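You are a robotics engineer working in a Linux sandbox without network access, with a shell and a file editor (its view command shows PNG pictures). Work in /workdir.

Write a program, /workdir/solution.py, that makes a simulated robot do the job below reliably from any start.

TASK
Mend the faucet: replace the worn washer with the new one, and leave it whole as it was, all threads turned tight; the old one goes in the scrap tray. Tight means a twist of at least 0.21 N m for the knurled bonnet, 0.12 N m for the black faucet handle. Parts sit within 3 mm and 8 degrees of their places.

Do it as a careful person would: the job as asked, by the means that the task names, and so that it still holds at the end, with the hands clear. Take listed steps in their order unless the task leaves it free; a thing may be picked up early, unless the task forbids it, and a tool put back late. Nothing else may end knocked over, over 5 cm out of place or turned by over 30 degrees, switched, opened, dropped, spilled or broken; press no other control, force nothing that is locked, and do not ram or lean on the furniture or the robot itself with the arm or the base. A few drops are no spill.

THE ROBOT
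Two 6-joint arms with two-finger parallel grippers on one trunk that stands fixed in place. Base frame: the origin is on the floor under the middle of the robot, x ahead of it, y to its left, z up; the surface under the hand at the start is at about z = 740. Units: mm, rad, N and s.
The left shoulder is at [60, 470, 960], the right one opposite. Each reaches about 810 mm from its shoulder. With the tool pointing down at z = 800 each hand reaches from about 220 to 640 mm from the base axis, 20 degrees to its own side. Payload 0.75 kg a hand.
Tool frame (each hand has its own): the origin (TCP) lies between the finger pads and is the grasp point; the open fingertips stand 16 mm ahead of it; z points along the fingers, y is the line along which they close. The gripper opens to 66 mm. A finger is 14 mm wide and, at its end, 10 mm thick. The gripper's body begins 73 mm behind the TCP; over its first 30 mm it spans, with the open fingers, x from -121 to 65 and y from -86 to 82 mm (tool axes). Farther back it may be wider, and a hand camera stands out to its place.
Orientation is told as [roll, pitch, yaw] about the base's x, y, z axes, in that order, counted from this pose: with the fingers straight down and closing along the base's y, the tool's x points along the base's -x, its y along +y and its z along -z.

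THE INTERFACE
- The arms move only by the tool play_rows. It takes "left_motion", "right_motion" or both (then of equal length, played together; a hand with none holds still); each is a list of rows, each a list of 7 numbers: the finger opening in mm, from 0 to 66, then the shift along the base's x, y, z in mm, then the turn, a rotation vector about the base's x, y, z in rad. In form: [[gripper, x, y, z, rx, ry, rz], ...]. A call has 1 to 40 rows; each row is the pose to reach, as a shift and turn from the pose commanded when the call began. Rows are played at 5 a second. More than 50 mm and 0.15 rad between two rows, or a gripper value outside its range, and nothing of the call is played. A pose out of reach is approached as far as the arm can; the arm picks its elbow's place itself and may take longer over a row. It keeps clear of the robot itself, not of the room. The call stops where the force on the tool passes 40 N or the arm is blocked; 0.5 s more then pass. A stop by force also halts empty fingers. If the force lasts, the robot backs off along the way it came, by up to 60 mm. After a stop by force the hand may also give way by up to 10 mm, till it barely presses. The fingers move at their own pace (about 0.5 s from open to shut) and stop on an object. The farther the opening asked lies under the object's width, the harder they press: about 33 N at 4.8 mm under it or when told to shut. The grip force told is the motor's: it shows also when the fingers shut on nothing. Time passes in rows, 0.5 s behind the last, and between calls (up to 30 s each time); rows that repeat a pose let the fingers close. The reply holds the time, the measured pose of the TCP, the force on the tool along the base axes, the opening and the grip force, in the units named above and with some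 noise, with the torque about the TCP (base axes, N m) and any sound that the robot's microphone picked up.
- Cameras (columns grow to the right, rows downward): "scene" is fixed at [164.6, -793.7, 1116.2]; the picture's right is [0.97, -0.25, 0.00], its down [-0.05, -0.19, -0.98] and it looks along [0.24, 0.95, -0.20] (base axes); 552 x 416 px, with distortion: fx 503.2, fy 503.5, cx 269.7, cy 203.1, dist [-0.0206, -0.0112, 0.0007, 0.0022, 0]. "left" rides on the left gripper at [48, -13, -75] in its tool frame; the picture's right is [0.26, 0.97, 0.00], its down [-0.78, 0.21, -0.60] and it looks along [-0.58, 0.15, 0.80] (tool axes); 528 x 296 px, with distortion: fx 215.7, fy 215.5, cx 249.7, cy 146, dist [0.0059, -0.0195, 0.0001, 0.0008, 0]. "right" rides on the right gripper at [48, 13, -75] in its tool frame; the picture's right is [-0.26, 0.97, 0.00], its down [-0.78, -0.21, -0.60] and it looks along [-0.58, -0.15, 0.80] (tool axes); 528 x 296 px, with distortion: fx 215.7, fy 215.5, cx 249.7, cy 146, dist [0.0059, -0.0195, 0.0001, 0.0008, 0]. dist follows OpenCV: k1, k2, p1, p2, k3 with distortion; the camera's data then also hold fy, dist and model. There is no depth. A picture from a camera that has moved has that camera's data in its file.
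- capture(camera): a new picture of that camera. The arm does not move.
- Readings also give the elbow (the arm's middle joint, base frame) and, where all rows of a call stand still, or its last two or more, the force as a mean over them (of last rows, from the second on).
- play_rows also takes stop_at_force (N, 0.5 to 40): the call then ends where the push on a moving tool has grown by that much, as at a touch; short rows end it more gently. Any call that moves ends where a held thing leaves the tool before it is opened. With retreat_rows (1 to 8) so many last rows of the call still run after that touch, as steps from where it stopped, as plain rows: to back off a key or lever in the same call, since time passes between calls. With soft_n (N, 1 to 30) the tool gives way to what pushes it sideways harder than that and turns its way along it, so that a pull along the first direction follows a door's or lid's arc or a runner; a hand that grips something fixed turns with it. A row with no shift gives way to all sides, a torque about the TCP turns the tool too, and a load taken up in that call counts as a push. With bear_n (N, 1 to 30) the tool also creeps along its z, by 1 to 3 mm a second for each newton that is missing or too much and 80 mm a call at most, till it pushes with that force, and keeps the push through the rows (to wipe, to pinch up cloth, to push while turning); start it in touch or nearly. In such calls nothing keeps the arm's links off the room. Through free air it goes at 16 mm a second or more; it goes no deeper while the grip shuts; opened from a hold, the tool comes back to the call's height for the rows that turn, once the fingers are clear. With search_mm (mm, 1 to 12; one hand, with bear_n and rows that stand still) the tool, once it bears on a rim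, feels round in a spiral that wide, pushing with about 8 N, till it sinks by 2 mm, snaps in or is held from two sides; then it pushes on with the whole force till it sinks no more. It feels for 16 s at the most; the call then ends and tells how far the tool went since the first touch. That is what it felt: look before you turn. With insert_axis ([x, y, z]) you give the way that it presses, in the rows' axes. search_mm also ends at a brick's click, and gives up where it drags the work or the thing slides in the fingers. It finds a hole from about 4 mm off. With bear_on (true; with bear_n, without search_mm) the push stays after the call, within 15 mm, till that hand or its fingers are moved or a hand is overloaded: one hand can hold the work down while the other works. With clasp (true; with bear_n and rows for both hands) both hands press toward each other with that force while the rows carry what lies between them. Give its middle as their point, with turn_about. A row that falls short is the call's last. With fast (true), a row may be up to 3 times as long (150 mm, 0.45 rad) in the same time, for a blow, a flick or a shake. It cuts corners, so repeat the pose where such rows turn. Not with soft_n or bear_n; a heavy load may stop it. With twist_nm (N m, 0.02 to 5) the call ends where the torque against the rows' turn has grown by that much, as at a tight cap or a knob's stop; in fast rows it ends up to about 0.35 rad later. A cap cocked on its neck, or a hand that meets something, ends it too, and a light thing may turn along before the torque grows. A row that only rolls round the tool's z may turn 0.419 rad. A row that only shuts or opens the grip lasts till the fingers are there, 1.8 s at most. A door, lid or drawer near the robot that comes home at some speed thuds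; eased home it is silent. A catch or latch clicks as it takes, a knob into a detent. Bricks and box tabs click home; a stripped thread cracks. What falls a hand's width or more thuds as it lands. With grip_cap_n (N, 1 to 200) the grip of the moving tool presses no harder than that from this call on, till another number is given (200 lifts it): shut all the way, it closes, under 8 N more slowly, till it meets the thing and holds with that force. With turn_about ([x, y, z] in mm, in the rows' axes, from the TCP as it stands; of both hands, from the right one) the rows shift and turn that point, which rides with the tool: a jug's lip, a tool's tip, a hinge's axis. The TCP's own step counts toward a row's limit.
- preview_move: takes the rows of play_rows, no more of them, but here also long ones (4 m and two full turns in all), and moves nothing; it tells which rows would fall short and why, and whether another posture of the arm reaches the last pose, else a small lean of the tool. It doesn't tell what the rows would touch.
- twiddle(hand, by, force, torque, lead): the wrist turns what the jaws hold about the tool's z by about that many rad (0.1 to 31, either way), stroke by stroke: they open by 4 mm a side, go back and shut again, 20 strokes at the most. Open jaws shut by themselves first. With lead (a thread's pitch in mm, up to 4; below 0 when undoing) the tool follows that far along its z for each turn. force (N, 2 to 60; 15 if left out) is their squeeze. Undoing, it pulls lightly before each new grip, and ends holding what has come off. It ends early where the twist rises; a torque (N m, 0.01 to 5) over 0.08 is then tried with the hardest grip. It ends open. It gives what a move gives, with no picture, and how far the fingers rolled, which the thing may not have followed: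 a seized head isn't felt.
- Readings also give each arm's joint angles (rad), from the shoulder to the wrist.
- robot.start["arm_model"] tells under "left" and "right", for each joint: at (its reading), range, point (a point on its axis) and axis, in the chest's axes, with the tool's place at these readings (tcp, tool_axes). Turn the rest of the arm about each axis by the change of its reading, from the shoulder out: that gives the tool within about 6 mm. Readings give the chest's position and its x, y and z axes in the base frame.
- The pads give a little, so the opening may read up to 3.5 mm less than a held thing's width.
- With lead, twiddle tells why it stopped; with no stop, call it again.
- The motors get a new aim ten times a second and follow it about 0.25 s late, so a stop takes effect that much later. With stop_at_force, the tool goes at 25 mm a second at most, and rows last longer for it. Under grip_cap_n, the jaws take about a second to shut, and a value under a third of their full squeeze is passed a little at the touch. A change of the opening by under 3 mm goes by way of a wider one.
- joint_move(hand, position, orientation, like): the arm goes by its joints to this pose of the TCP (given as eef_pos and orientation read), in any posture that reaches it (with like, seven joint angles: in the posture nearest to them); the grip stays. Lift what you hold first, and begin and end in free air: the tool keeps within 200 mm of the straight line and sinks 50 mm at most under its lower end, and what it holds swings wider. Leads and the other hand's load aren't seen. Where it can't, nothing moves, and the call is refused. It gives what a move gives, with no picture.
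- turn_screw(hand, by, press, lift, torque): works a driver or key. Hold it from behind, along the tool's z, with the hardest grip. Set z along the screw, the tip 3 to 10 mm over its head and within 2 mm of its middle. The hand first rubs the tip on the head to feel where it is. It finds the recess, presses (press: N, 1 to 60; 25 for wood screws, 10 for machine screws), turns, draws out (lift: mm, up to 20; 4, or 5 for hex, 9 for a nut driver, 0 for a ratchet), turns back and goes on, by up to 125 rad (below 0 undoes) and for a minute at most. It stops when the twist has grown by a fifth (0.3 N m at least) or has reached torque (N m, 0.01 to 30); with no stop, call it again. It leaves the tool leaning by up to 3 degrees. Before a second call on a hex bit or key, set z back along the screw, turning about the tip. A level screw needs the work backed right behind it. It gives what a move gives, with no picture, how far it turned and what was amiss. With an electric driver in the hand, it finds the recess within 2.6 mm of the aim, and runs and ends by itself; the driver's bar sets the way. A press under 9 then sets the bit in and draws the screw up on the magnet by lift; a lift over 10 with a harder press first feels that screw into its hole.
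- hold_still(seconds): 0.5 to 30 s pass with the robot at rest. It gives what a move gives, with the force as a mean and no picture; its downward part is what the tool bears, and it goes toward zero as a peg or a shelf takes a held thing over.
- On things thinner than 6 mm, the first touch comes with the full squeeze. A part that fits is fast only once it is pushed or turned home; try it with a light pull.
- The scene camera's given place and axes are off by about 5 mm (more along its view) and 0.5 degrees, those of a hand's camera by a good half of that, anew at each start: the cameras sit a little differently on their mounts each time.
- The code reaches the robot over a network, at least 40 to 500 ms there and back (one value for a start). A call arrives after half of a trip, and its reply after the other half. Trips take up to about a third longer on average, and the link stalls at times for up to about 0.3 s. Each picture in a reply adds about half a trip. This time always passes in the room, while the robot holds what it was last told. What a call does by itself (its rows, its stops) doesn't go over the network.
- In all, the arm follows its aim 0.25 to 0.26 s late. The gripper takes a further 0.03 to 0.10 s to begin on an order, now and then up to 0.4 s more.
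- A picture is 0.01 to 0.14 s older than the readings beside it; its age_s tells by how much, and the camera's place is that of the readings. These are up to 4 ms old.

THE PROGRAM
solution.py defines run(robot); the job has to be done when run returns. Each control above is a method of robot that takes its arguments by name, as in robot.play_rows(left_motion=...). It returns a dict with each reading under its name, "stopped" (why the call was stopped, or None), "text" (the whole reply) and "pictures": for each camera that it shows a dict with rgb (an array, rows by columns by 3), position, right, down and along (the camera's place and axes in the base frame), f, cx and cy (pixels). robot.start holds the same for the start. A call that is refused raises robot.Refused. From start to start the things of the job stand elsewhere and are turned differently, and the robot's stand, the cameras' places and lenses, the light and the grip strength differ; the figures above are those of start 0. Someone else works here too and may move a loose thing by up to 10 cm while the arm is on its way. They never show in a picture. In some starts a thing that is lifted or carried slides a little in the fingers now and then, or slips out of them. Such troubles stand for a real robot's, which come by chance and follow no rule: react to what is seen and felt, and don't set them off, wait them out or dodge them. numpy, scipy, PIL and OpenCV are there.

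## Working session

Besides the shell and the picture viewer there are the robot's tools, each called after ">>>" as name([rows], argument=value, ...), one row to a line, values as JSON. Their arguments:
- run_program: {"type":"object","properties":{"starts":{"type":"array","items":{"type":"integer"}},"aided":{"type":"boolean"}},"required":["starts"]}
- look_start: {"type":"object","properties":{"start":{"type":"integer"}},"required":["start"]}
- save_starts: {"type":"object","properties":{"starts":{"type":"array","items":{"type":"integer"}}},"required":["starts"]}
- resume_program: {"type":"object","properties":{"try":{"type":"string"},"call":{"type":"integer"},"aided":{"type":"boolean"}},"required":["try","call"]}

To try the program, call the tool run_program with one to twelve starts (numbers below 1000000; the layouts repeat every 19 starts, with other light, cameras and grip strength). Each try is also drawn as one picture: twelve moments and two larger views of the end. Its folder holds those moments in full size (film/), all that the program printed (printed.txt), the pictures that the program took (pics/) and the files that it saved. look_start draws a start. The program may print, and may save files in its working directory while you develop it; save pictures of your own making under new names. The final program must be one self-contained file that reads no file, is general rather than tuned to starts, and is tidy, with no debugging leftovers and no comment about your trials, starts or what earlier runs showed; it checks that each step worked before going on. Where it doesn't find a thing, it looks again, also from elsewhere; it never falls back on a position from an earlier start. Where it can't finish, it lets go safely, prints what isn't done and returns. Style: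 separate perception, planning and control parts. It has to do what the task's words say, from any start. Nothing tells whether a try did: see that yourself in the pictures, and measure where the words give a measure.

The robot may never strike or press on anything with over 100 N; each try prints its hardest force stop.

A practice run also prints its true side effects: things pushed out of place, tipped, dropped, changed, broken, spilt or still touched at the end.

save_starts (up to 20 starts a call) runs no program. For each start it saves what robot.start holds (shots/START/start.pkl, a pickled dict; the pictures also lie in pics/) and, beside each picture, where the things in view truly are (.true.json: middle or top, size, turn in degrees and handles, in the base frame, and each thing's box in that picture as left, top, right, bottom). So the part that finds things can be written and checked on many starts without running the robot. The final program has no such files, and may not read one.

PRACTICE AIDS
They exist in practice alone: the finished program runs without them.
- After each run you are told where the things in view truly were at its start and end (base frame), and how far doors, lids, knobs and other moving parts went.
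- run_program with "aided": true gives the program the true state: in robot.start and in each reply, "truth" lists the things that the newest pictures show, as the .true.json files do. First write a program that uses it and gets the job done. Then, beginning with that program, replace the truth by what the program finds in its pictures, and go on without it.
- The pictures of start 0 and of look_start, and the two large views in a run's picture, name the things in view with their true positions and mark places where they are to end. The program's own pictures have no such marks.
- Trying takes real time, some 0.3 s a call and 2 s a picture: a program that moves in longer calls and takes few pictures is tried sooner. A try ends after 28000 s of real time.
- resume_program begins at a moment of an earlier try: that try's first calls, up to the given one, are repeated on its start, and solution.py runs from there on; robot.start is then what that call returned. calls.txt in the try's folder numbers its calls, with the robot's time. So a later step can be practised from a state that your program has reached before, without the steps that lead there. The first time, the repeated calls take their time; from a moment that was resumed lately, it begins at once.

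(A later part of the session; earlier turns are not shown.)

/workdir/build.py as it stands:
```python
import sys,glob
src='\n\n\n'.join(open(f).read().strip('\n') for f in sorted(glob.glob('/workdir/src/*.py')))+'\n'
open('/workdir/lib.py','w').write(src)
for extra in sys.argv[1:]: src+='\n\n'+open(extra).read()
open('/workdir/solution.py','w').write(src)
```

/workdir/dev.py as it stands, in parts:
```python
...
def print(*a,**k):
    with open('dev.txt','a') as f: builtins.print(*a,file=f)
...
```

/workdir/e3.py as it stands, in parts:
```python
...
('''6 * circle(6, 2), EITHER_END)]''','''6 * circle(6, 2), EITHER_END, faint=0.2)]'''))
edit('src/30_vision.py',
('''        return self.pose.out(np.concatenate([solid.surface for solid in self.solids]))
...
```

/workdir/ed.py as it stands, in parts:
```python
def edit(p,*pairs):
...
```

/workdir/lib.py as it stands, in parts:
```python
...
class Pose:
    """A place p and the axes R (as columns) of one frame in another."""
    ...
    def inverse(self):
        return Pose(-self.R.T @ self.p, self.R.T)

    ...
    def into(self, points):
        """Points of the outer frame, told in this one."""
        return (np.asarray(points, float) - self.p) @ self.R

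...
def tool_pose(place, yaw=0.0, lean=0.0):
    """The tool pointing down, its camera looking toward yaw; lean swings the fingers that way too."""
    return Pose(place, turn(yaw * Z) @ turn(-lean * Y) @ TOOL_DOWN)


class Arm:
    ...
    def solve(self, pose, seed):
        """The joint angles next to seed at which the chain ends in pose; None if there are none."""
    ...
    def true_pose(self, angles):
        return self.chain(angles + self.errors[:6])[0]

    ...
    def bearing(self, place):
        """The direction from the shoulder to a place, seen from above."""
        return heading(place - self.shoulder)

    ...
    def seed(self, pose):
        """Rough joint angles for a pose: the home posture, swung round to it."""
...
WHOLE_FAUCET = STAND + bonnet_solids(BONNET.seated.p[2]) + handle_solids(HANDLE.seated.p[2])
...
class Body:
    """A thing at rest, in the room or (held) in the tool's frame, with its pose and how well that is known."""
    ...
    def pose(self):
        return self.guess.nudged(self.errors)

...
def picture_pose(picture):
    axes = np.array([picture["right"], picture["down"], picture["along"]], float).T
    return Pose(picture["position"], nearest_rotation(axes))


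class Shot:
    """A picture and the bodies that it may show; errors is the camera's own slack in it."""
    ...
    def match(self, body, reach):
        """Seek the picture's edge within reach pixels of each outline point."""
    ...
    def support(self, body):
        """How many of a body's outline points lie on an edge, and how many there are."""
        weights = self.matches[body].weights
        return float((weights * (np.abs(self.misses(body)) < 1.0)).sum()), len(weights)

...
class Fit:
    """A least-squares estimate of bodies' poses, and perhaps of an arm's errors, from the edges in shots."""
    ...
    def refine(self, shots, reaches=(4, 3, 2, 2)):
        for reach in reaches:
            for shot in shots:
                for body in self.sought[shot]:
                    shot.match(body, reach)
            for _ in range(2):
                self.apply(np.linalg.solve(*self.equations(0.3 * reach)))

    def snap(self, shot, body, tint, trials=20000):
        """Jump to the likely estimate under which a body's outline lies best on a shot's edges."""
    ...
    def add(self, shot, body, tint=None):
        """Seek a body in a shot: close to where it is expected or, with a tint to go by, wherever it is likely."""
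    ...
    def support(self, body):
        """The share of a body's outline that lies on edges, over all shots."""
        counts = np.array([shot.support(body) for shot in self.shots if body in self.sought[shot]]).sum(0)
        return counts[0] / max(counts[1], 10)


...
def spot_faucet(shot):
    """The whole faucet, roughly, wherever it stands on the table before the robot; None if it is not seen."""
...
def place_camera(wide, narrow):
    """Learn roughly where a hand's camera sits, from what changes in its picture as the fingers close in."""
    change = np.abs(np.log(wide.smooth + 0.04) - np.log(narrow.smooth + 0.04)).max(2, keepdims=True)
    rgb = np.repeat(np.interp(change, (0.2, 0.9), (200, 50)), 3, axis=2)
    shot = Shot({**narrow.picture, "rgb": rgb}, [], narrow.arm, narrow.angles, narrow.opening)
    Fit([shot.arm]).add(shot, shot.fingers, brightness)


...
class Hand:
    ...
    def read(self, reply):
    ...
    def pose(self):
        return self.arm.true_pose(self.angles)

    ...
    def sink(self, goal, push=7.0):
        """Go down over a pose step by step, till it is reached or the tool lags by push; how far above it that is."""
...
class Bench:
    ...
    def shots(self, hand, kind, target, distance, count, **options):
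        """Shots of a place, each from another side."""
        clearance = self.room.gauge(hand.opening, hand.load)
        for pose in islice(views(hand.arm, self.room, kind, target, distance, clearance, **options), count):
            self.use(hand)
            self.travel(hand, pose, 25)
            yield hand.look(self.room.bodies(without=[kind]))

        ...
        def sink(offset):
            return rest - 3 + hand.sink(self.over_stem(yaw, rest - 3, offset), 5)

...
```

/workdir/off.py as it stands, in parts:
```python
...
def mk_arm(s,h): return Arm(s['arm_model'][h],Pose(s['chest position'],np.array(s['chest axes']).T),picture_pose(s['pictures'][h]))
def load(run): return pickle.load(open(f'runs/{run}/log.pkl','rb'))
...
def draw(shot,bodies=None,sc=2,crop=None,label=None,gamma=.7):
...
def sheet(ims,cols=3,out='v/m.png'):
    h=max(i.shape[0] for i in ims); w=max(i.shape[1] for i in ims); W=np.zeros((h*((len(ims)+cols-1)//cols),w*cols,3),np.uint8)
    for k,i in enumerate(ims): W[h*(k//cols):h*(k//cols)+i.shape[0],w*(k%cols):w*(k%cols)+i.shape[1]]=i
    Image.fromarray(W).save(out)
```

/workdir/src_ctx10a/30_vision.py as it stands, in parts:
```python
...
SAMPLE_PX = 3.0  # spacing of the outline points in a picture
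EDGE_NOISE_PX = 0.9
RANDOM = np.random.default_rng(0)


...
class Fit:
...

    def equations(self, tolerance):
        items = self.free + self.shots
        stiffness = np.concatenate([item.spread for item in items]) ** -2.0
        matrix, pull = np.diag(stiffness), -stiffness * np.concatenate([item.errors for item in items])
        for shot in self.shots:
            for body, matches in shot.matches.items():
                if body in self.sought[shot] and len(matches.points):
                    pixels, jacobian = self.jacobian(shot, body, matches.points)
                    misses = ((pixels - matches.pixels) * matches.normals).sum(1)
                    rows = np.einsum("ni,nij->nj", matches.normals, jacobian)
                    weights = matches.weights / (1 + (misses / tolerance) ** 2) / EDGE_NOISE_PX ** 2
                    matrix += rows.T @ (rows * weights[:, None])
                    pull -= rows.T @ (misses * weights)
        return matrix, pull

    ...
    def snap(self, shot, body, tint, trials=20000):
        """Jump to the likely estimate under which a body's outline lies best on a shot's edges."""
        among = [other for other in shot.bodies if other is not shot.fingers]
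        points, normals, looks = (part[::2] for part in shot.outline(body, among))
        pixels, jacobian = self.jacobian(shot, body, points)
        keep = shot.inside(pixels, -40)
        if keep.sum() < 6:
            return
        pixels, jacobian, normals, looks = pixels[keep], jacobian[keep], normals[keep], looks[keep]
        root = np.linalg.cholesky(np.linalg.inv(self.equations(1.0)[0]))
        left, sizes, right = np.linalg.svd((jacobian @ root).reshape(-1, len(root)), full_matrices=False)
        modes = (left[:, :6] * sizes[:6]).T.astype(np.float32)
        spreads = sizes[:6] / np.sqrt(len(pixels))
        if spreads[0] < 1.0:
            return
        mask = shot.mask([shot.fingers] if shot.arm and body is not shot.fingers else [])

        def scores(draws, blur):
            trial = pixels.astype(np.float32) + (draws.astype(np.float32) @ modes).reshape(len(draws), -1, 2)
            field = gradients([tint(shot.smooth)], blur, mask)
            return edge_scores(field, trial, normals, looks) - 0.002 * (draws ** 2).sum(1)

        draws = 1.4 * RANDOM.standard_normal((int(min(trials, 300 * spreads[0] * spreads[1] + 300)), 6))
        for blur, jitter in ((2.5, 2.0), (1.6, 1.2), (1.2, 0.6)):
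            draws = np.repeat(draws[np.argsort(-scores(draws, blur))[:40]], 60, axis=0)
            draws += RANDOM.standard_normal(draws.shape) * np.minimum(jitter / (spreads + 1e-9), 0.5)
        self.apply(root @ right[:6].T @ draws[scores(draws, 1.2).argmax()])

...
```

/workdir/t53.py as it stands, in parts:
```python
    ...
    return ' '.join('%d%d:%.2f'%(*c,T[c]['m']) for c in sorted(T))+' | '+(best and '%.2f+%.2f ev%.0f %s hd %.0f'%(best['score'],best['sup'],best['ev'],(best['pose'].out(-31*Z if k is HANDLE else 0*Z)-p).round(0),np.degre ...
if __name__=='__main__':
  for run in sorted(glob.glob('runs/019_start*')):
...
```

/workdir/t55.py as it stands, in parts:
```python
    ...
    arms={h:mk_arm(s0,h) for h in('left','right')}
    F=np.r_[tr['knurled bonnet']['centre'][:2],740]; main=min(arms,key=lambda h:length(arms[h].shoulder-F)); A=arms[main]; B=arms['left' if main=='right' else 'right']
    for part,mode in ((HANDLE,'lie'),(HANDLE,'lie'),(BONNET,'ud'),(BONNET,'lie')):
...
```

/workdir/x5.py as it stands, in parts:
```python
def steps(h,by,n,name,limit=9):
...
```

```bash
cd /workdir && cat > cal.py <<'E'
from off import *
import glob
def pics_of(d):
    out=[]
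    for f in sorted(glob.glob(f'runs/{d}/pics/*.png')):
        p=json.load(open(f[:-3]+'json')); p['file']=f; p['n']=int(f.split('/')[-1][:3]); p['cam']=f.split('_')[-1][:-4]; out.append(p)
    return out
def rgb(p): return {**p,'rgb':np.array(Image.open(p['file']).convert('RGB'))}
def start_of(d): return pickle.load(open('shots/%s/start.pkl'%d.split('start')[1],'rb'))
def angles_of(arm,p):
    tool=picture_pose(p)@arm.told_mount.inverse()
    return arm.solve(tool,arm.seed(tool))
def true_faucet(d):
    t=json.load(open('shots/%s/pics/000_scene.true.json'%d.split('start')[1])); t=t['things'] if isinstance(t,dict) else t
    return np.r_[[x for x in t if x['name']=='knurled bonnet'][0]['centre'][:2],740]
def attempts(d):
    """(scene picture, hand pictures) of each first-hand calibration attempt"""
    ps=[p for p in pics_of(d) if p['n']>0]; out=[]
    for k,p in enumerate(ps):
        if p['cam']=='scene':
            hs=[]
            for q in ps[k+1:]:
                if q['cam']=='scene' or (hs and q['cam']!=hs[0]['cam']) or len(hs)>=11: break
                hs.append(q)
            if hs: out.append((p,hs))
    return out
def replay(d,scene,hs,verbose=True,count=8):
    s=start_of(d); arm=mk_arm(s,hs[0]['cam']); f0=spot_faucet(Shot(rgb(scene),[]))
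    faucet=Body(f0.solids,f0.pose,(20,20,5,0,0,0.1)); fit=Fit([arm,faucet]); T=true_faucet(d)
    if verbose: print('scene',faucet.pose.p-T,'yaw %.2f'%faucet.pose.yaw)
    for k,p in enumerate(hs[:count]):
        if k==1: continue
        shot=Shot(rgb(p),[faucet],arm,angles_of(arm,p),66.0); shot.i=p['n']
        if k==0:
            narrow=Shot(rgb(hs[1]),[],arm,angles_of(arm,hs[1]),18.0); narrow.i=hs[1]['n']; place_camera(shot,narrow); fit.add(narrow,narrow.fingers)
        fit.add(shot,shot.fingers); fit.add(shot,faucet,brightness)
        a,b=shot.support(faucet)
        if verbose: print(p['n'],'F',faucet.pose.p-T,'yaw %.2f'%faucet.pose.yaw,'off',np.degrees(arm.errors[:6]),'mnt',arm.errors[6:9],'sup %.2f/%d'%(a/max(b,1),b))
    fit.refine(fit.shots,(3,2,2))
    return fit,arm,faucet,T
if __name__=='__main__':
    import sys
    d=sys.argv[1]
    for k,(scene,hs) in enumerate(attempts(d)):
        if len(sys.argv)>2 and k!=int(sys.argv[2]): continue
        fit,arm,faucet,T=replay(d,scene,hs); print('support',fit.support(faucet))
        sheet([draw(s,sc=1) for s in fit.shots],3)
E
OMP_NUM_THREADS=1 timeout 500 python cal.py 023_start130; OMP_NUM_THREADS=1 timeout 500 python cal.py 022_start105 0
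```

```text
scene [-1.86 -4.39  0.  ] yaw 0.00
8 F [20.41 16.65 -3.21] yaw -0.01 off [ 0.11 -1.2  -1.27  0.13 -2.19 -0.24] mnt [-1.62 -0.39 -1.07] sup 0.58/254
15 F [11.94  4.76 -0.93] yaw -0.01 off [ 0.12 -1.19 -0.32  0.04 -2.03 -0.17] mnt [-1.53 -0.28 -1.18] sup 0.49/374
18 F [13.75  5.   -5.58] yaw -0.02 off [ 0.16 -1.03  0.74 -0.22 -3.79  0.64] mnt [-2.24 -0.5  -1.74] sup 0.21/419
21 F [14.25  3.94 -4.21] yaw -0.03 off [ 0.18 -0.88  0.26 -0.45 -3.14  0.87] mnt [-1.91 -0.8  -1.62] sup 0.17/501
25 F [14.07  3.55 -4.25] yaw -0.03 off [ 0.19 -0.92  0.37 -0.4  -3.18  0.94] mnt [-1.72 -0.78 -1.55] sup 0.27/369
28 F [13.72  2.94 -8.22] yaw -0.03 off [ 0.19 -0.4   0.25 -0.45 -3.17  1.4 ] mnt [-1.54 -1.04 -1.54] sup 0.25/520
31 F [13.88  2.95 -8.16] yaw -0.03 off [ 0.2  -0.39  0.26 -0.44 -3.16  1.46] mnt [-1.45 -1.01 -1.46] sup 0.39/526
support 0.32351406620178064
scene [-1.86 -4.39  0.  ] yaw 0.00
40 F [17.34 12.34 -3.42] yaw -0.01 off [ 0.11 -1.14 -1.24  0.09 -1.65 -0.36] mnt [-1.35 -0.29 -1.57] sup 0.56/250
46 F [11.76  4.35 -1.01] yaw -0.02 off [ 0.12 -1.01 -0.7   0.08 -1.55 -0.11] mnt [-1.37 -0.26 -1.34] sup 0.50/382
49 F [13.34  4.39 -4.65] yaw -0.03 off [ 0.17 -0.94  0.4  -0.13 -3.31  0.95] mnt [-2.07 -0.43 -1.79] sup 0.22/434
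52 F [12.76  3.62 -5.47] yaw -0.04 off [ 0.18 -0.76  0.27 -0.08 -3.07  1.45] mnt [-1.88 -0.39 -1.68] sup 0.17/484
55 F [12.54  3.22 -5.97] yaw -0.04 off [ 0.18 -0.75  0.36 -0.02 -3.12  1.59] mnt [-1.74 -0.28 -1.57] sup 0.32/367
58 F [12.26  2.6  -9.96] yaw -0.05 off [ 0.19 -0.31  0.34 -0.06 -3.12  1.98] mnt [-1.53 -0.55 -1.49] sup 0.18/511
61 F [ 12.51   2.53 -10.66] yaw -0.05 off [ 0.2  -0.23  0.33 -0.07 -3.12  2.08] mnt [-1.48 -0.46 -1.37] sup 0.35/515
support 0.30671145391241605
scene [-1.86 -4.39  0.  ] yaw 0.00
69 F [18.87 13.46 -2.83] yaw -0.00 off [ 0.12 -1.07 -1.15 -0.09 -2.1  -0.31] mnt [-1.43 -0.34 -1.5 ] sup 0.59/254
75 F [12.74  4.53  0.36] yaw -0.00 off [ 0.12 -0.92 -0.52 -0.27 -2.06 -0.52] mnt [-1.35 -0.27 -1.34] sup 0.48/368
77 F [14.72  4.61 -4.21] yaw -0.01 off [ 0.16 -0.65  0.64 -0.54 -3.92  0.33] mnt [-1.74 -0.27 -1.6 ] sup 0.30/424
81 F [14.81  2.66 -8.52] yaw -0.02 off [ 0.19 -0.65  1.62 -0.8  -4.53  0.84] mnt [-1.45 -0.58 -1.46] sup 0.24/495
84 F [ 14.86   2.17 -10.2 ] yaw -0.02 off [ 0.2  -0.34  1.45 -0.85 -4.51  0.82] mnt [-1.48 -0.52 -1.51] sup 0.44/379
86 F [ 14.47   1.55 -13.97] yaw -0.02 off [ 0.21  0.28  1.17 -0.93 -4.42  1.24] mnt [-1.36 -0.75 -1.49] sup 0.33/482
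89 F [ 14.03   1.35 -13.39] yaw -0.03 off [ 0.21  0.3   1.1  -0.93 -4.33  1.26] mnt [-1.32 -0.76 -1.45] sup 0.51/513
support 0.41465678000852624
scene [-1.86 -4.39  0.  ] yaw 0.00
97 F [11.59  1.32 -2.09] yaw 0.01 off [ 0.13 -0.71 -0.82 -0.52 -1.43 -0.36] mnt [-1.32 -0.36 -1.6 ] sup 0.59/248
103 F [12.98  3.07 -0.28] yaw 0.00 off [ 0.14 -0.32 -0.82 -0.59 -2.02 -0.54] mnt [-1.27 -0.35 -1.48] sup 0.58/382
105 F [ 11.57  -1.5  -10.93] yaw 0.01 off [ 0.16 -0.17  1.52 -1.08 -4.21 -0.83] mnt [-1.61 -0.53 -1.82] sup 0.47/416
108 F [11.64 -3.63 -5.47] yaw -0.01 off [ 0.2   0.04  0.53 -1.4  -2.94 -0.28] mnt [-1.27 -0.76 -1.68] sup 0.50/485
110 F [11.76 -3.53 -4.79] yaw -0.01 off [ 0.2   0.04  0.47 -1.39 -2.92 -0.31] mnt [-1.24 -0.79 -1.66] sup 0.60/372
113 F [11.98 -3.25 -4.74] yaw -0.01 off [ 0.2   0.23  0.28 -1.46 -2.89 -0.25] mnt [-1.13 -0.77 -1.54] sup 0.51/504
115 F [12.01 -3.19 -4.16] yaw -0.01 off [ 0.2   0.22  0.25 -1.48 -2.88 -0.27] mnt [-1.11 -0.78 -1.49] sup 0.60/516
support 0.6107621062902638
scene [ 6.23 -2.3   0.  ] yaw 0.00
8 F [19.5  -6.19 -0.63] yaw -0.05 off [ 0.29 -0.31 -0.39 -2.69 -1.37 -2.18] mnt [ 2.22  0.79 -4.04] sup 0.63/249
15 F [12.11 -4.9   2.24] yaw -0.00 off [ 0.11 -0.31 -0.05 -2.38 -1.55 -5.29] mnt [ 2.19  0.71 -4.05] sup 0.64/366
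18 F [10.54 -6.07  0.41] yaw -0.00 off [ 0.11 -0.1   0.29 -2.36 -1.85 -5.22] mnt [ 2.13  0.76 -4.09] sup 0.61/413
21 F [10.93 -6.12  0.89] yaw -0.01 off [ 0.12  0.02  0.01 -2.46 -1.6  -5.19] mnt [ 2.16  0.59 -4.14] sup 0.57/503
25 F [11.01 -6.12  0.44] yaw -0.01 off [ 0.12  0.1  -0.03 -2.46 -1.62 -5.2 ] mnt [ 2.16  0.61 -4.12] sup 0.79/357
28 F [10.55 -6.43  0.1 ] yaw -0.01 off [ 0.12  0.09  0.08 -2.4  -1.61 -5.15] mnt [ 2.28  0.67 -4.  ] sup 0.61/494
31 F [10.45 -6.36  0.49] yaw -0.01 off [ 0.12  0.02  0.11 -2.37 -1.61 -5.18] mnt [ 2.22  0.79 -3.97] sup 0.67/427
support 0.6454895428117234
```

```bash
cd /workdir && cat > t60.py <<'E'
from cal import *
import sys
d=sys.argv[1]; scene,hs=attempts(d)[int(sys.argv[2])]
ims=[]
for c in map(int,sys.argv[3:]):
    lib.RANDOM=np.random.default_rng(0)
    fit,arm,faucet,T=replay(d,scene,hs,False,c)
    ims+= [draw(s,sc=3,crop=(140,0,360,230)) for s in fit.shots[1:]][-3:]
sheet(ims,3)
E
OMP_NUM_THREADS=1 timeout 500 python t60.py 023_start130 0 2 3 4
```

```text
(no output)
```

View /workdir/v/m.png

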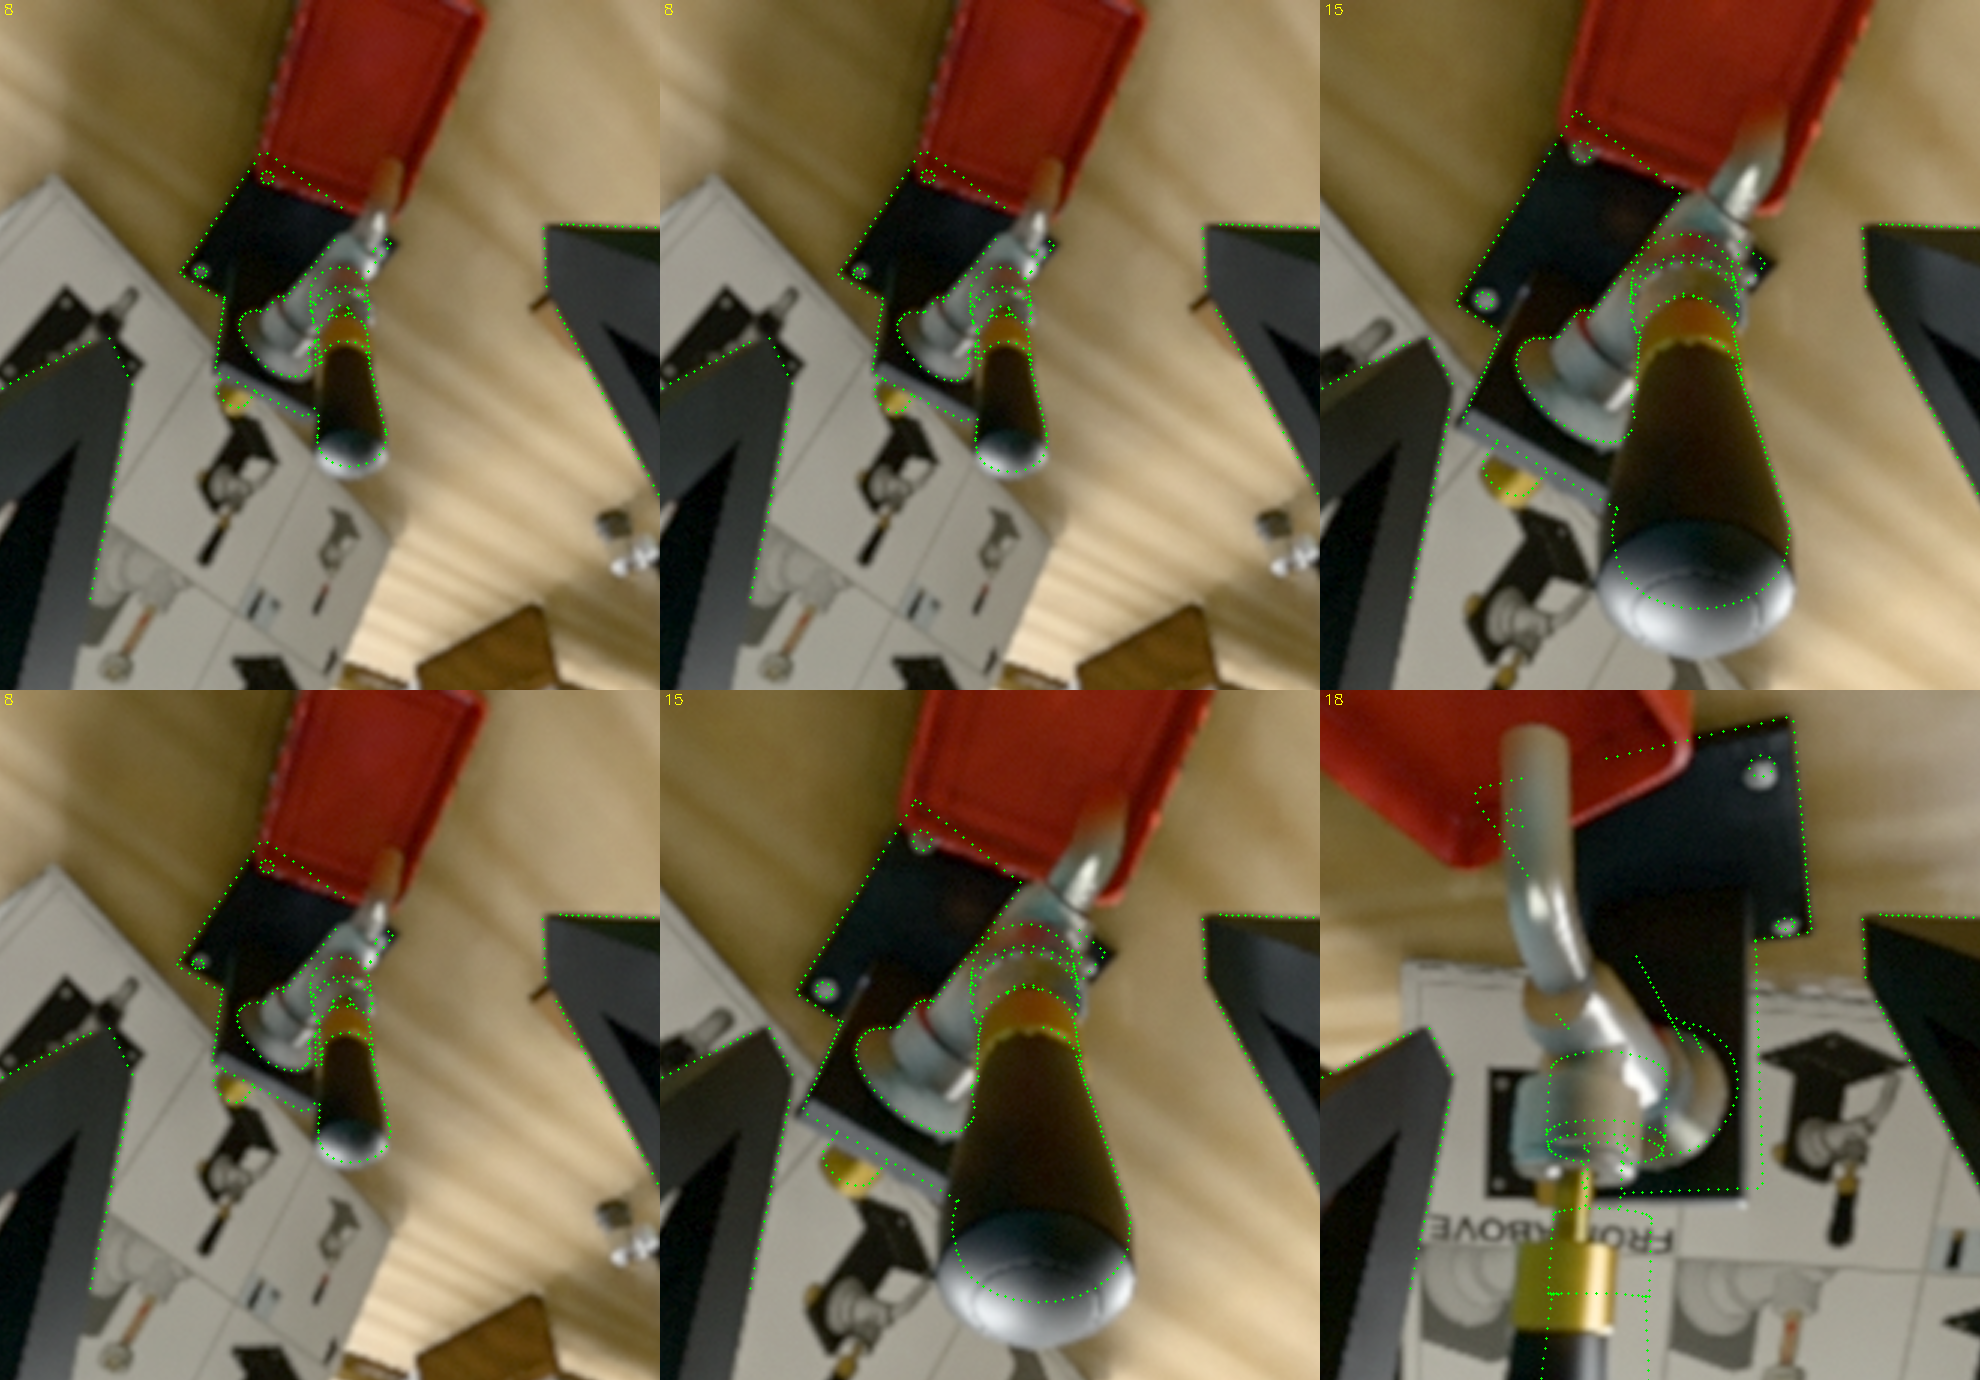

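```bash
cd /workdir && cat > t61.py <<'E'
from cal import *
d='022_start105'; scene,hs=attempts(d)[0]; print([p['n'] for p in hs])
for seed in range(5):
    lib.RANDOM=np.random.default_rng(seed); t=time.time()
    fit,arm,faucet,T=replay(d,scene,hs,False,9); print(seed,fit.support(faucet),[round(a/b,2) for a,b in (s.support(faucet) for s in fit.shots[1:])],time.time()-t)
E
OMP_NUM_THREADS=1 timeout 500 python t61.py; for r in 016 018 019 020 021; do echo $r $(ls runs/${r}_*/log.pkl 2>/dev/null | wc -l) $(ls runs/${r}_*/pics/*.png | wc -l); done
```

```text
[8, 11, 15, 18, 21, 25, 28, 31, 34]
0 0.6459091688937146 [0.7, 0.63, 0.6, 0.57, 0.79, 0.6, 0.67, 0.66] 10.783754348754883
1 0.4424716290106201 [0.64, 0.6, 0.24, 0.21, 0.68, 0.37, 0.45, 0.53] 9.15699052810669
2 0.44412424673626916 [0.64, 0.62, 0.26, 0.21, 0.68, 0.36, 0.45, 0.54] 10.658357381820679
3 0.6462568162492602 [0.69, 0.64, 0.6, 0.57, 0.78, 0.61, 0.67, 0.65] 9.71052074432373
4 0.6425343840923131 [0.69, 0.63, 0.59, 0.56, 0.78, 0.62, 0.67, 0.65] 10.47624945640564
016 11 0
018 12 925
019 12 624
020 12 643
021 12 805ls: cannot access 'runs/016_*/pics/*.png': No such file or directory
```

```bash
cd /workdir && cat > t62.py <<'E'
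# build the calibration regression set -> v/calset.pkl
from cal import *
out=[]
for d in sorted(os.listdir('runs')):
    if d[:3] not in ('018','020','021','022','023'): continue
    if d[:3]<'022':
        log=load(d); s=log[0][2]
        if not s.get('truth'): print('no truth',d); continue
        T=np.r_[[x for x in s['truth'] if x['name']=='knurled bonnet'][0]['centre'][:2],740]; del log
    else: s=start_of(d); T=true_faucet(d)
    s={**s,'pictures':{c:{k:v for k,v in p.items() if k!='rgb'} for c,p in s['pictures'].items()}}
    for k,(scene,hs) in enumerate(attempts(d)):
        if len(hs)<8: continue
        f0=spot_faucet(Shot(rgb(scene),[]))
        out.append(dict(name=f'{d}/{k}',start=s,T=T,p=f0.pose.p,R=f0.pose.R,hs=hs[:8]))
pickle.dump(out,open('v/calset.pkl','wb')); print(len(out))
E
OMP_NUM_THREADS=1 timeout 560 python t62.py
```

```text
61
```

```bash
cd /workdir && cat > t63.py <<'E'
# t63.py NAME TRUST ALL SEEDS filter  : calibration regression
from cal import *
import sys
name,trust,every,seeds=sys.argv[1],float(sys.argv[2]),int(sys.argv[3]),eval(sys.argv[4]); pick=sys.argv[5:]
_eq=Fit.equations
def eq(s,tol):
    m,p=_eq(s,tol)
    if sys._getframe(1).f_code.co_name=='snap':
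        prior=np.diag(np.concatenate([i.spread for i in s.free+s.shots])**-2.); m=prior+trust*(m-prior)
    return m,p
Fit.equations=eq
def add(self,shot,body,tint=None):
    if shot not in self.shots: self.shots.append(shot); self.sought[shot]=[]
    if tint: self.snap(shot,body,tint)
    self.sought[shot].append(body)
    if every==1 and tint: self.refine(self.shots)
    elif every==2 and tint:
        for s in self.shots[:-1]: s.matches={b:m for b,m in s.matches.items() if b.held}
        self.refine([shot],(4,3)); self.refine(self.shots,(5,3,2))
    else: self.refine([shot])
Fit.add=add
res={}
for c in pickle.load(open('v/calset.pkl','rb')):
    if pick and not any(p in c['name'] for p in pick): continue
    for seed in seeds:
        lib.RANDOM=np.random.default_rng(seed); hs=c['hs']; t=time.time()
        arm=mk_arm(c['start'],hs[0]['cam']); faucet=Body(WHOLE_FAUCET,Pose(c['p'],c['R']),(20,20,5,0,0,0.1)); fit=Fit([arm,faucet]); steps=[]; rel=[]
        for k,p in enumerate(hs):
            if k==1: continue
            shot=Shot(rgb(p),[faucet],arm,angles_of(arm,p),66.0)
            if k==0:
                narrow=Shot(rgb(hs[1]),[],arm,angles_of(arm,hs[1]),18.0); place_camera(shot,narrow); fit.add(narrow,narrow.fingers)
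            fit.add(shot,shot.fingers); fit.add(shot,faucet,brightness)
            a,b=shot.support(faucet); steps.append(a/max(b,1))
            q=arm.solve(tool_pose(c['T']+190*Z,arm.bearing(c['T'])),arm.seed(tool_pose(c['T']+190*Z,arm.bearing(c['T']))))
            if q is None: q=shot.angles
            rel.append(faucet.pose.into(arm.true_pose(q).p))
        fit.refine(fit.shots,(3,2,2)); rel.append(faucet.pose.into(arm.true_pose(q).p))
        res[c['name'],seed]=(fit.support(faucet),steps,np.array(rel))
        print(c['name'],seed,'%.3f'%fit.support(faucet),np.array(steps),'drift',np.linalg.norm(np.array(rel)-rel[-1],axis=1).round(1)[:-1],rel[-1].round(1),'%.0fs'%(time.time()-t),flush=True)
pickle.dump(res,open(f'v/cal_{name}.pkl','wb'))
E
export OMP_NUM_THREADS=1; (timeout 570 python t63.py a 0.04 1 "[0,1,2]" start130 start105 > v/a.txt &  timeout 570 python t63.py b 0.04 2 "[0,1,2]" start130 start105 > v/b.txt; wait); cat v/a.txt; echo; cat v/b.txt
```

```text
022_start105/0 0 0.643 [0.56 0.51 0.59 0.58 0.79 0.61 0.67] drift [21.5 12.   0.3  0.2  0.2  0.2  0. ] [ -1.7   5.3 189. ] 14s
022_start105/0 1 0.642 [0.71 0.67 0.6  0.58 0.79 0.61 0.67] drift [8.1 2.5 0.3 0.2 0.2 0.2 0. ] [ -1.7   5.3 189. ] 13s
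022_start105/0 2 0.646 [0.61 0.68 0.59 0.58 0.79 0.61 0.67] drift [12.5  2.6  0.3  0.2  0.2  0.2  0. ] [ -1.7   5.3 189. ] 14s
023_start130/0 0 0.627 [0.59 0.6  0.63 0.54 0.69 0.71 0.56] drift [32.3  8.6  1.5  0.6  0.6  0.1  0.1] [ -3.6   8.9 187.9] 14s
023_start130/0 1 0.626 [0.59 0.59 0.63 0.54 0.69 0.71 0.56] drift [31.5  8.5  1.5  0.6  0.6  0.1  0.1] [ -3.6   8.9 187.9] 15s
023_start130/0 2 0.626 [0.6  0.6  0.64 0.53 0.68 0.71 0.57] drift [33.1  6.7  1.4  0.5  0.7  0.1  0.1] [ -3.6   8.9 187.9] 14s
023_start130/1 0 0.634 [0.57 0.57 0.64 0.57 0.69 0.71 0.62] drift [16.   7.6  1.1  0.3  0.2  0.1  0. ] [ -3.8   8.8 188.2] 12s
023_start130/1 1 0.635 [0.57 0.55 0.57 0.57 0.69 0.71 0.62] drift [16.   9.3  3.1  0.4  0.2  0.1  0. ] [ -3.8   8.8 188.2] 13s
023_start130/1 2 0.637 [0.58 0.51 0.63 0.58 0.69 0.71 0.62] drift [34.9  4.5  1.1  0.4  0.2  0.1  0. ] [ -3.8   8.8 188.2] 13s
023_start130/2 0 0.646 [0.6  0.67 0.66 0.58 0.7  0.67 0.64] drift [23.7  1.5  0.9  0.5  0.3  0.1  0. ] [ -3.9   8.6 188. ] 10s
023_start130/2 1 0.648 [0.59 0.6  0.66 0.57 0.71 0.67 0.64] drift [23.7  3.1  1.   0.5  0.3  0.1  0. ] [ -3.9   8.6 188. ] 13s
023_start130/2 2 0.649 [0.59 0.61 0.67 0.59 0.7  0.68 0.64] drift [25.1  3.2  1.   0.5  0.3  0.1  0. ] [ -3.9   8.6 187.9] 13s
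023_start130/3 0 0.646 [0.54 0.56 0.65 0.58 0.71 0.69 0.65] drift [22.5  5.6  1.2  0.5  0.3  0.2  0. ] [ -3.7   8.6 188. ] 14s
023_start130/3 1 0.646 [0.54 0.58 0.65 0.56 0.71 0.69 0.65] drift [23.6  3.2  1.2  0.5  0.3  0.1  0. ] [ -3.7   8.6 188.1] 13s
023_start130/3 2 0.646 [0.56 0.59 0.65 0.59 0.71 0.69 0.65] drift [24.6  3.1  1.2  0.5  0.3  0.2  0. ] [ -3.7   8.6 188. ] 13s

022_start105/0 0 0.419 [0.55 0.54 0.57 0.59 0.79 0.61 0.65] drift [19.8  8.4  4.2  3.4  6.1  2.7  1.1] [ -4.    2.6 189.2] 14s
022_start105/0 1 0.419 [0.54 0.6  0.57 0.58 0.79 0.62 0.66] drift [16.6  5.7  4.2  3.4  5.9  2.6  1.2] [ -4.1   2.7 189.1] 14s
022_start105/0 2 0.420 [0.54 0.56 0.56 0.58 0.8  0.61 0.66] drift [18.5  7.3  4.7  3.7  5.9  2.8  1.1] [ -4.    2.6 189.1] 13s
023_start130/0 0 0.625 [0.58 0.59 0.64 0.58 0.16 0.71 0.56] drift [28.8  8.7  0.6  8.   3.5  0.3  0. ] [ -3.6   8.8 187.9] 14s
023_start130/0 1 0.626 [0.59 0.6  0.64 0.58 0.17 0.71 0.55] drift [29.7  8.1  0.6  8.1  3.9  0.3  0. ] [ -3.6   8.8 187.9] 14s
023_start130/0 2 0.626 [0.6  0.62 0.65 0.59 0.16 0.71 0.55] drift [31.6  4.2  0.6  8.4  4.5  0.4  0. ] [ -3.6   8.8 187.9] 14s
023_start130/1 0 0.628 [0.58 0.56 0.63 0.54 0.15 0.72 0.62] drift [19.1  3.8  0.8  8.5  7.   0.3  0.1] [ -3.8   8.8 188.2] 13s
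023_start130/1 1 0.626 [0.58 0.57 0.63 0.54 0.13 0.72 0.61] drift [19.8  8.3  0.8  8.4  7.1  0.3  0.1] [ -3.8   8.8 188.2] 11s
023_start130/1 2 0.627 [0.58 0.55 0.63 0.54 0.14 0.72 0.61] drift [32.5  7.4  0.8 10.8 10.2  0.2  0.1] [ -3.8   8.8 188.2] 13s
023_start130/2 0 0.637 [0.58 0.64 0.67 0.59 0.16 0.67 0.64] drift [25.   1.6  1.   7.8  5.3  0.2  0.1] [ -3.9   8.6 188. ] 13s
023_start130/2 1 0.642 [0.59 0.66 0.66 0.6  0.15 0.67 0.64] drift [24.7  1.6  1.   7.9  5.6  0.2  0.1] [ -3.9   8.6 188. ] 14s
023_start130/2 2 0.643 [0.59 0.64 0.67 0.59 0.15 0.67 0.64] drift [25.9  1.8  1.   7.8  5.7  0.2  0.1] [ -3.9   8.5 187.9] 12s
023_start130/3 0 0.643 [0.54 0.6  0.66 0.58 0.15 0.7  0.66] drift [22.8  2.3  1.2  7.5  5.6  0.1  0.1] [ -3.7   8.6 188. ] 12s
023_start130/3 1 0.643 [0.58 0.58 0.64 0.57 0.14 0.69 0.66] drift [18.5  3.3  1.2  7.6  5.3  0.1  0.1] [ -3.7   8.6 188. ] 12s
023_start130/3 2 0.642 [0.59 0.6  0.65 0.57 0.13 0.69 0.66] drift [18.6  2.   1.2  7.7  5.6  0.2  0. ] [ -3.7   8.6 188. ] 12s
```

```bash
cd /workdir && export OMP_NUM_THREADS=1; (nohup python t63.py a 0.04 1 "[5]" > v/a.txt 2>&1 &) ; (nohup python t63.py z 1 0 "[5]" > v/z.txt 2>&1 &) ; sleep 570; wc -l v/a.txt v/z.txt
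```

```text
   43 v/a.txt
   61 v/z.txt
  104 total
```

```bash
cd /workdir && sleep 200; wc -l v/a.txt v/z.txt; cat > t64.py <<'E'
import pickle,sys,numpy as np
np.set_printoptions(precision=2,suppress=True,linewidth=200)
A,B=(pickle.load(open(f'v/cal_{n}.pkl','rb')) for n in sys.argv[1:3])
for n,R in zip(sys.argv[1:3],(A,B)):
    s=np.array([r[0] for r in R.values()]); st=np.array([r[1] for r in R.values()]); dr=np.array([np.linalg.norm(r[2]-r[2][-1],axis=1) for r in R.values()])
    print(n,'support',np.sort(s)[:8],'median %.3f'%np.median(s),'min step',st.min(0),'drift max',dr.max(0),'p90',np.percentile(dr,90,axis=0))
for k in A:
    d=np.linalg.norm(A[k][2][-1]-B[k][2][-1])
    if d>0.4 or abs(A[k][0]-B[k][0])>.015: print(k,'%.3f %.3f diff %.1f'%(A[k][0],B[k][0],d),np.array(A[k][1]),np.array(B[k][1]))
E
python t64.py a z
```

```text
   59 v/a.txt
   61 v/z.txt
  120 total
a support [0.63 0.63 0.63 0.63 0.64 0.64 0.64 0.64] median 0.643 min step [0.54 0.51 0.57 0.53 0.68 0.61 0.56] drift max [34.93 11.99  3.09  0.56  0.66  0.22  0.08  0.  ] p90 [32.75  9.03  1.47  0.54  0.64  0.21  0.07  0.  ]
z support [0.3  0.32 0.47 0.48 0.61 0.63 0.64 0.64] median 0.715 min step [0.53 0.45 0.19 0.15 0.18 0.18 0.31] drift max [21.34  9.77  5.72  3.24  2.56  1.87  1.31  0.  ] p90 [15.54  7.05  3.93  2.06  1.78  0.98  0.62  0.  ]Traceback (most recent call last):
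  File "/workdir/t64.py", line 8, in <module>
    d=np.linalg.norm(A[k][2][-1]-B[k][2][-1])
                                 ~^^^
KeyError: ('022_start105/0', 0)
```

```bash
cd /workdir && sleep 30; wc -l v/a.txt; python t64.py a z
```

```text
61 v/a.txt
a support [0.63 0.63 0.64 0.64 0.64 0.64 0.64 0.65] median 0.716 min step [0.48 0.51 0.57 0.47 0.64 0.53 0.56] drift max [32.54 13.03  3.07  1.02  1.2   0.93  0.08  0.  ] p90 [17.15  5.11  1.22  0.67  0.6   0.32  0.03  0.  ]
z support [0.3  0.32 0.47 0.48 0.61 0.63 0.64 0.64] median 0.715 min step [0.53 0.45 0.19 0.15 0.18 0.18 0.31] drift max [21.34  9.77  5.72  3.24  2.56  1.87  1.31  0.  ] p90 [15.54  7.05  3.93  2.06  1.78  0.98  0.62  0.  ]
('018_start35/0', 5) 0.659 0.483 diff 4.7 [0.59 0.56 0.66 0.6  0.75 0.71 0.67] [0.59 0.59 0.27 0.39 0.46 0.44 0.6 ]
('023_start119/0', 5) 0.644 0.626 diff 0.9 [0.63 0.61 0.67 0.59 0.69 0.53 0.72] [0.63 0.47 0.63 0.59 0.71 0.46 0.71]
('023_start130/0', 5) 0.627 0.300 diff 15.6 [0.59 0.61 0.64 0.52 0.68 0.71 0.56] [0.59 0.45 0.22 0.15 0.18 0.18 0.39]
('023_start130/1', 5) 0.635 0.317 diff 17.9 [0.56 0.56 0.57 0.57 0.69 0.71 0.62] [0.58 0.47 0.19 0.24 0.29 0.18 0.31]
('023_start130/2', 5) 0.645 0.467 diff 5.2 [0.59 0.61 0.66 0.58 0.7  0.67 0.64] [0.59 0.54 0.41 0.23 0.6  0.26 0.56]
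('023_start130/3', 5) 0.644 0.609 diff 1.7 [0.55 0.58 0.65 0.56 0.71 0.69 0.66] [0.58 0.57 0.48 0.5  0.63 0.57 0.6 ]
```

```bash
cd /workdir && python - <<'E'
from ed import edit
edit('src/30_vision.py',
('''EDGE_NOISE_PX = 0.9
''','''EDGE_NOISE_PX = 0.9
EDGE_TRUST = 0.04  # how much of their weight the edges found so far keep in a wide search; some may be the wrong ones
'''),
('''    def equations(self, tolerance):
''','''    def equations(self, tolerance, trust=1.0):
'''),
('weights = matches.weights / (1 + (misses / tolerance) ** 2) / EDGE_NOISE_PX ** 2','weights = trust * matches.weights / (1 + (misses / tolerance) ** 2) / EDGE_NOISE_PX ** 2'),
('self.equations(1.0)[0]','self.equations(1.0, EDGE_TRUST)[0]'),
('''        self.sought[shot].append(body)
        self.refine([shot])
''','''        self.sought[shot].append(body)
        self.refine(self.shots if tint else [shot])
'''))
E
python build.py; sed -n 80,140p dev.py; cat lc.py; grep -h "support" runs/02[01]_*/dev.txt | head -40 | cut -c1-140
```

```text
LAST={}
_search=search
def search(*a):
    v=_search(*a); LAST['s']=v[0][0] if v else 0; return v
_support=Fit.support
def _sup(s,b):
    LAST['u']=_support(s,b); return LAST['u']
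Fit.support=_sup
for n in 'find_faucet find free_place pick set_down fetch drop_in_tray take_off put_on tighten is_seated leave_stem is_scrapped'.split(): setattr(Bench,n,traced(getattr(Bench,n)))
Bench.calibrate=traced(Bench.calibrate,lambda v,b,h:'%s %s %s sup %.2f'%(b.room.faucet.pose.p,np.degrees(h.arm.errors[:6]),h.arm.errors[6:9],LAST['u']))
Bench.grip_on_stem=traced(Bench.grip_on_stem,lambda v,b,*a:hs(b.main),False)
Bench.comes_free=traced(Bench.comes_free,lambda v,b,*a:hs(b.main),False)
Hand.sink=traced(Hand.sink,lambda v,h,*a:hs(h),False)
Hand.jiggle=traced(Hand.jiggle,lambda v,h,*a:hs(h),False)
_settle=Hand.settle
def settle(h,pose,*a):
    M=[]; om=h.miss
    def miss(p): M.append(om(p)); return M[-1]
    h.miss=miss
    try: _settle(h,pose,*a)
    finally:
        del h.miss
        if len(M)>5: print(' '*DEPTH[0]+'#%d settle'%h.robot.n,np.array(M).round(1),'stretch %.0f'%h.arm.stretch(pose))
Hand.settle=settle
Bench.reconcile=traced(Bench.reconcile,lambda v,b,*a:str(b.room.faucet.pose.p),False)
is_over_tray=traced(is_over_tray,None,False)
_roll=Hand.roll
def roll(h,by,pace=.4,**o):
    w=h.wound; z=h.pose.p[2]; v=_roll(h,by,pace,**o)
    if h.grip==0: print(' '*DEPTH[0]+'#%d roll %.2f went %.2f dz %.1f twist %.2f'%(h.robot.n,by,h.wound-w,h.pose.p[2]-z,h.twist),v[:50])
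    else: LAST['free']=h.twist
    return v
Hand.roll=roll
spot=traced(spot,lambda v,*a:'score %.2f'%LAST['s'],False)
spot_held=traced(spot_held,lambda v,*a:'sup %.2f'%LAST['u'],False)
height_over_seat=traced(height_over_seat,lambda v,*a:'sup %.2f'%LAST['u'],False)
is_bare=traced(is_bare,None,False); Bench.slip_over=traced(Bench.slip_over); _gp=grasp_pose; plan_drop=traced(plan_drop,None,False); plan_insertion=traced(plan_insertion,None,False)
import sys; from off import *
log=load(sys.argv[1]); a,b=int(sys.argv[2]),int(sys.argv[3]); h=sys.argv[4] if len(sys.argv)>4 else 'right'
for n,kw,d in log:
    if a<=d['n']<=b and h+'_eef_pos' in d:
        m=kw.get(h+'_motion'); s=''
        if m: s='%d rows last %s'%(len(m),np.array(m[-1]))
        elif n=='joint_move': s=str(np.array(kw['position']))
        print(d['n'],n[:5],s,'|',np.array(d[h+'_eef_pos']),np.array(d[h+'_orientation']),'w',d[h+'_gripper_width'],'F',np.array(d[h+'_wrist_force']),'tz %.2f'%d[h+'_torque'][2],(d.get('stopped') or '')[:40])
```

```bash
cd /workdir && grep -h " calibrate ->" runs/01[89]_*/dev.txt runs/02[01]_*/dev.txt | awk '{n=$1; sub("#","",n); if (n>45) print $NF}' | sort | tr '\n' ' '; cat > t65.py <<'E'
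from off import *
import re
rows=[]
for d in sorted(os.listdir('runs')):
    if d[:3] not in ('018','019','020','021'): continue
    L=open(f'runs/{d}/dev.txt').read().split('\n'); log=None
    for k,l in enumerate(L):
        m=re.match(r'\s*#(\d+) set_down\((\w+) \[(.*?)\]',l)
        if not m: continue
        sk=next((x for x in L[k+1:k+8] if ' sink(' in x or '!!' in x),None)
        if not sk or '!!' in sk: continue
        n=int(sk.split()[0][1:]); log=log or {x[2]['n']:x for x in load(d)}; h=m[2]; P=np.array(m[3].split(),float)
        sh=np.array([60,470 if h=='left' else -470]); F=[log[i][2][h+'_wrist_force'] for i in range(n-6,n+1) if h+'_wrist_force' in log[i][2]]
        F=np.array(F); rows.append((np.linalg.norm(P[:2]-sh),d,n,P[:2].round(),F[:,2].round(0),np.linalg.norm(F,axis=1).max()))
rows.sort(key=lambda r:r[0])
for r in rows[:14]+rows[14::10]: print('%.0f'%r[0],*r[1:-1],'%.0f'%r[-1])
E
OMP_NUM_THREADS=1 timeout 500 python t65.py
```

```text
283 018_start24 144 [ 290. -304.] [-3. -2. -0.  3. 12. 15. -7.] 15
284 020_start24 147 [ 291. -304.] [-3. -4. -3.  5. 12. 25.  5.] 25
290 018_start20 88 [256. 256.] [-4. -3. -4. -6.  3. 18. -2.] 19
301 018_start27 141 [ 320. -319.] [-4. -4. -2. 10. 16. 20. -3.] 21
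316 021_start68 134 [ 306. -271.] [-0. -4. -3.  9. 15. 23. -3.] 23
321 020_start20 85 [255. 216.] [-5. -3. -2.  7. 17. -2.] 17
323 018_start21 142 [ 300. -253.] [-4. -2.  3. 16. 10. 14. -4.] 17
330 020_start45 135 [ 307. -250.] [-2. -5. -4. 10. 16. 17. -5.] 17
338 020_start52 93 [ 317. -250.] [-2. -1. -4. -2.  3. 15. -2.] 16
342 018_start20 1067 [347. 284.] [-4. -6.  2. 10. 17. -3.] 19
355 020_start55 134 [ 288. -198.] [-1. -5. -3.  1. 13. 16. -1.] 17
355 018_start36 141 [ 289. -199.] [-3. -4. -4. -2.  4.  7. -4.] 13
360 021_start57 88 [ 265. -174.] [-2. -3. -4.  8. 13. -2.] 14
365 020_start56 129 [ 320. -214.] [-3. -0. -4. -3.  6. 13. -2.] 14
365 018_start24 90 [ 311. -205.] [-5. -2. -2.  1.  7. -3.] 11
387 018_start35 132 [ 307. -172.] [-2. -3. -3.  4.  8. -4.] 11
414 018_start22 83 [ 395. -227.] [-3. -1. -4.  1. 10. -4.] 10
433 021_start70 283 [ 439. -262.] [-2. -0. -1.  6. 10. -0.] 14
442 021_start66 79 [ 355. -141.] [-1. -1. -1.  2.  6. -1.] 14
453 020_start54 238 [257.  62.] [ 0. -1. -1.  4. 10.  0.] 13
520 018_start19 439 [263.  -9.] [-2. -0.  0.  5.  9. -0.] 15
```

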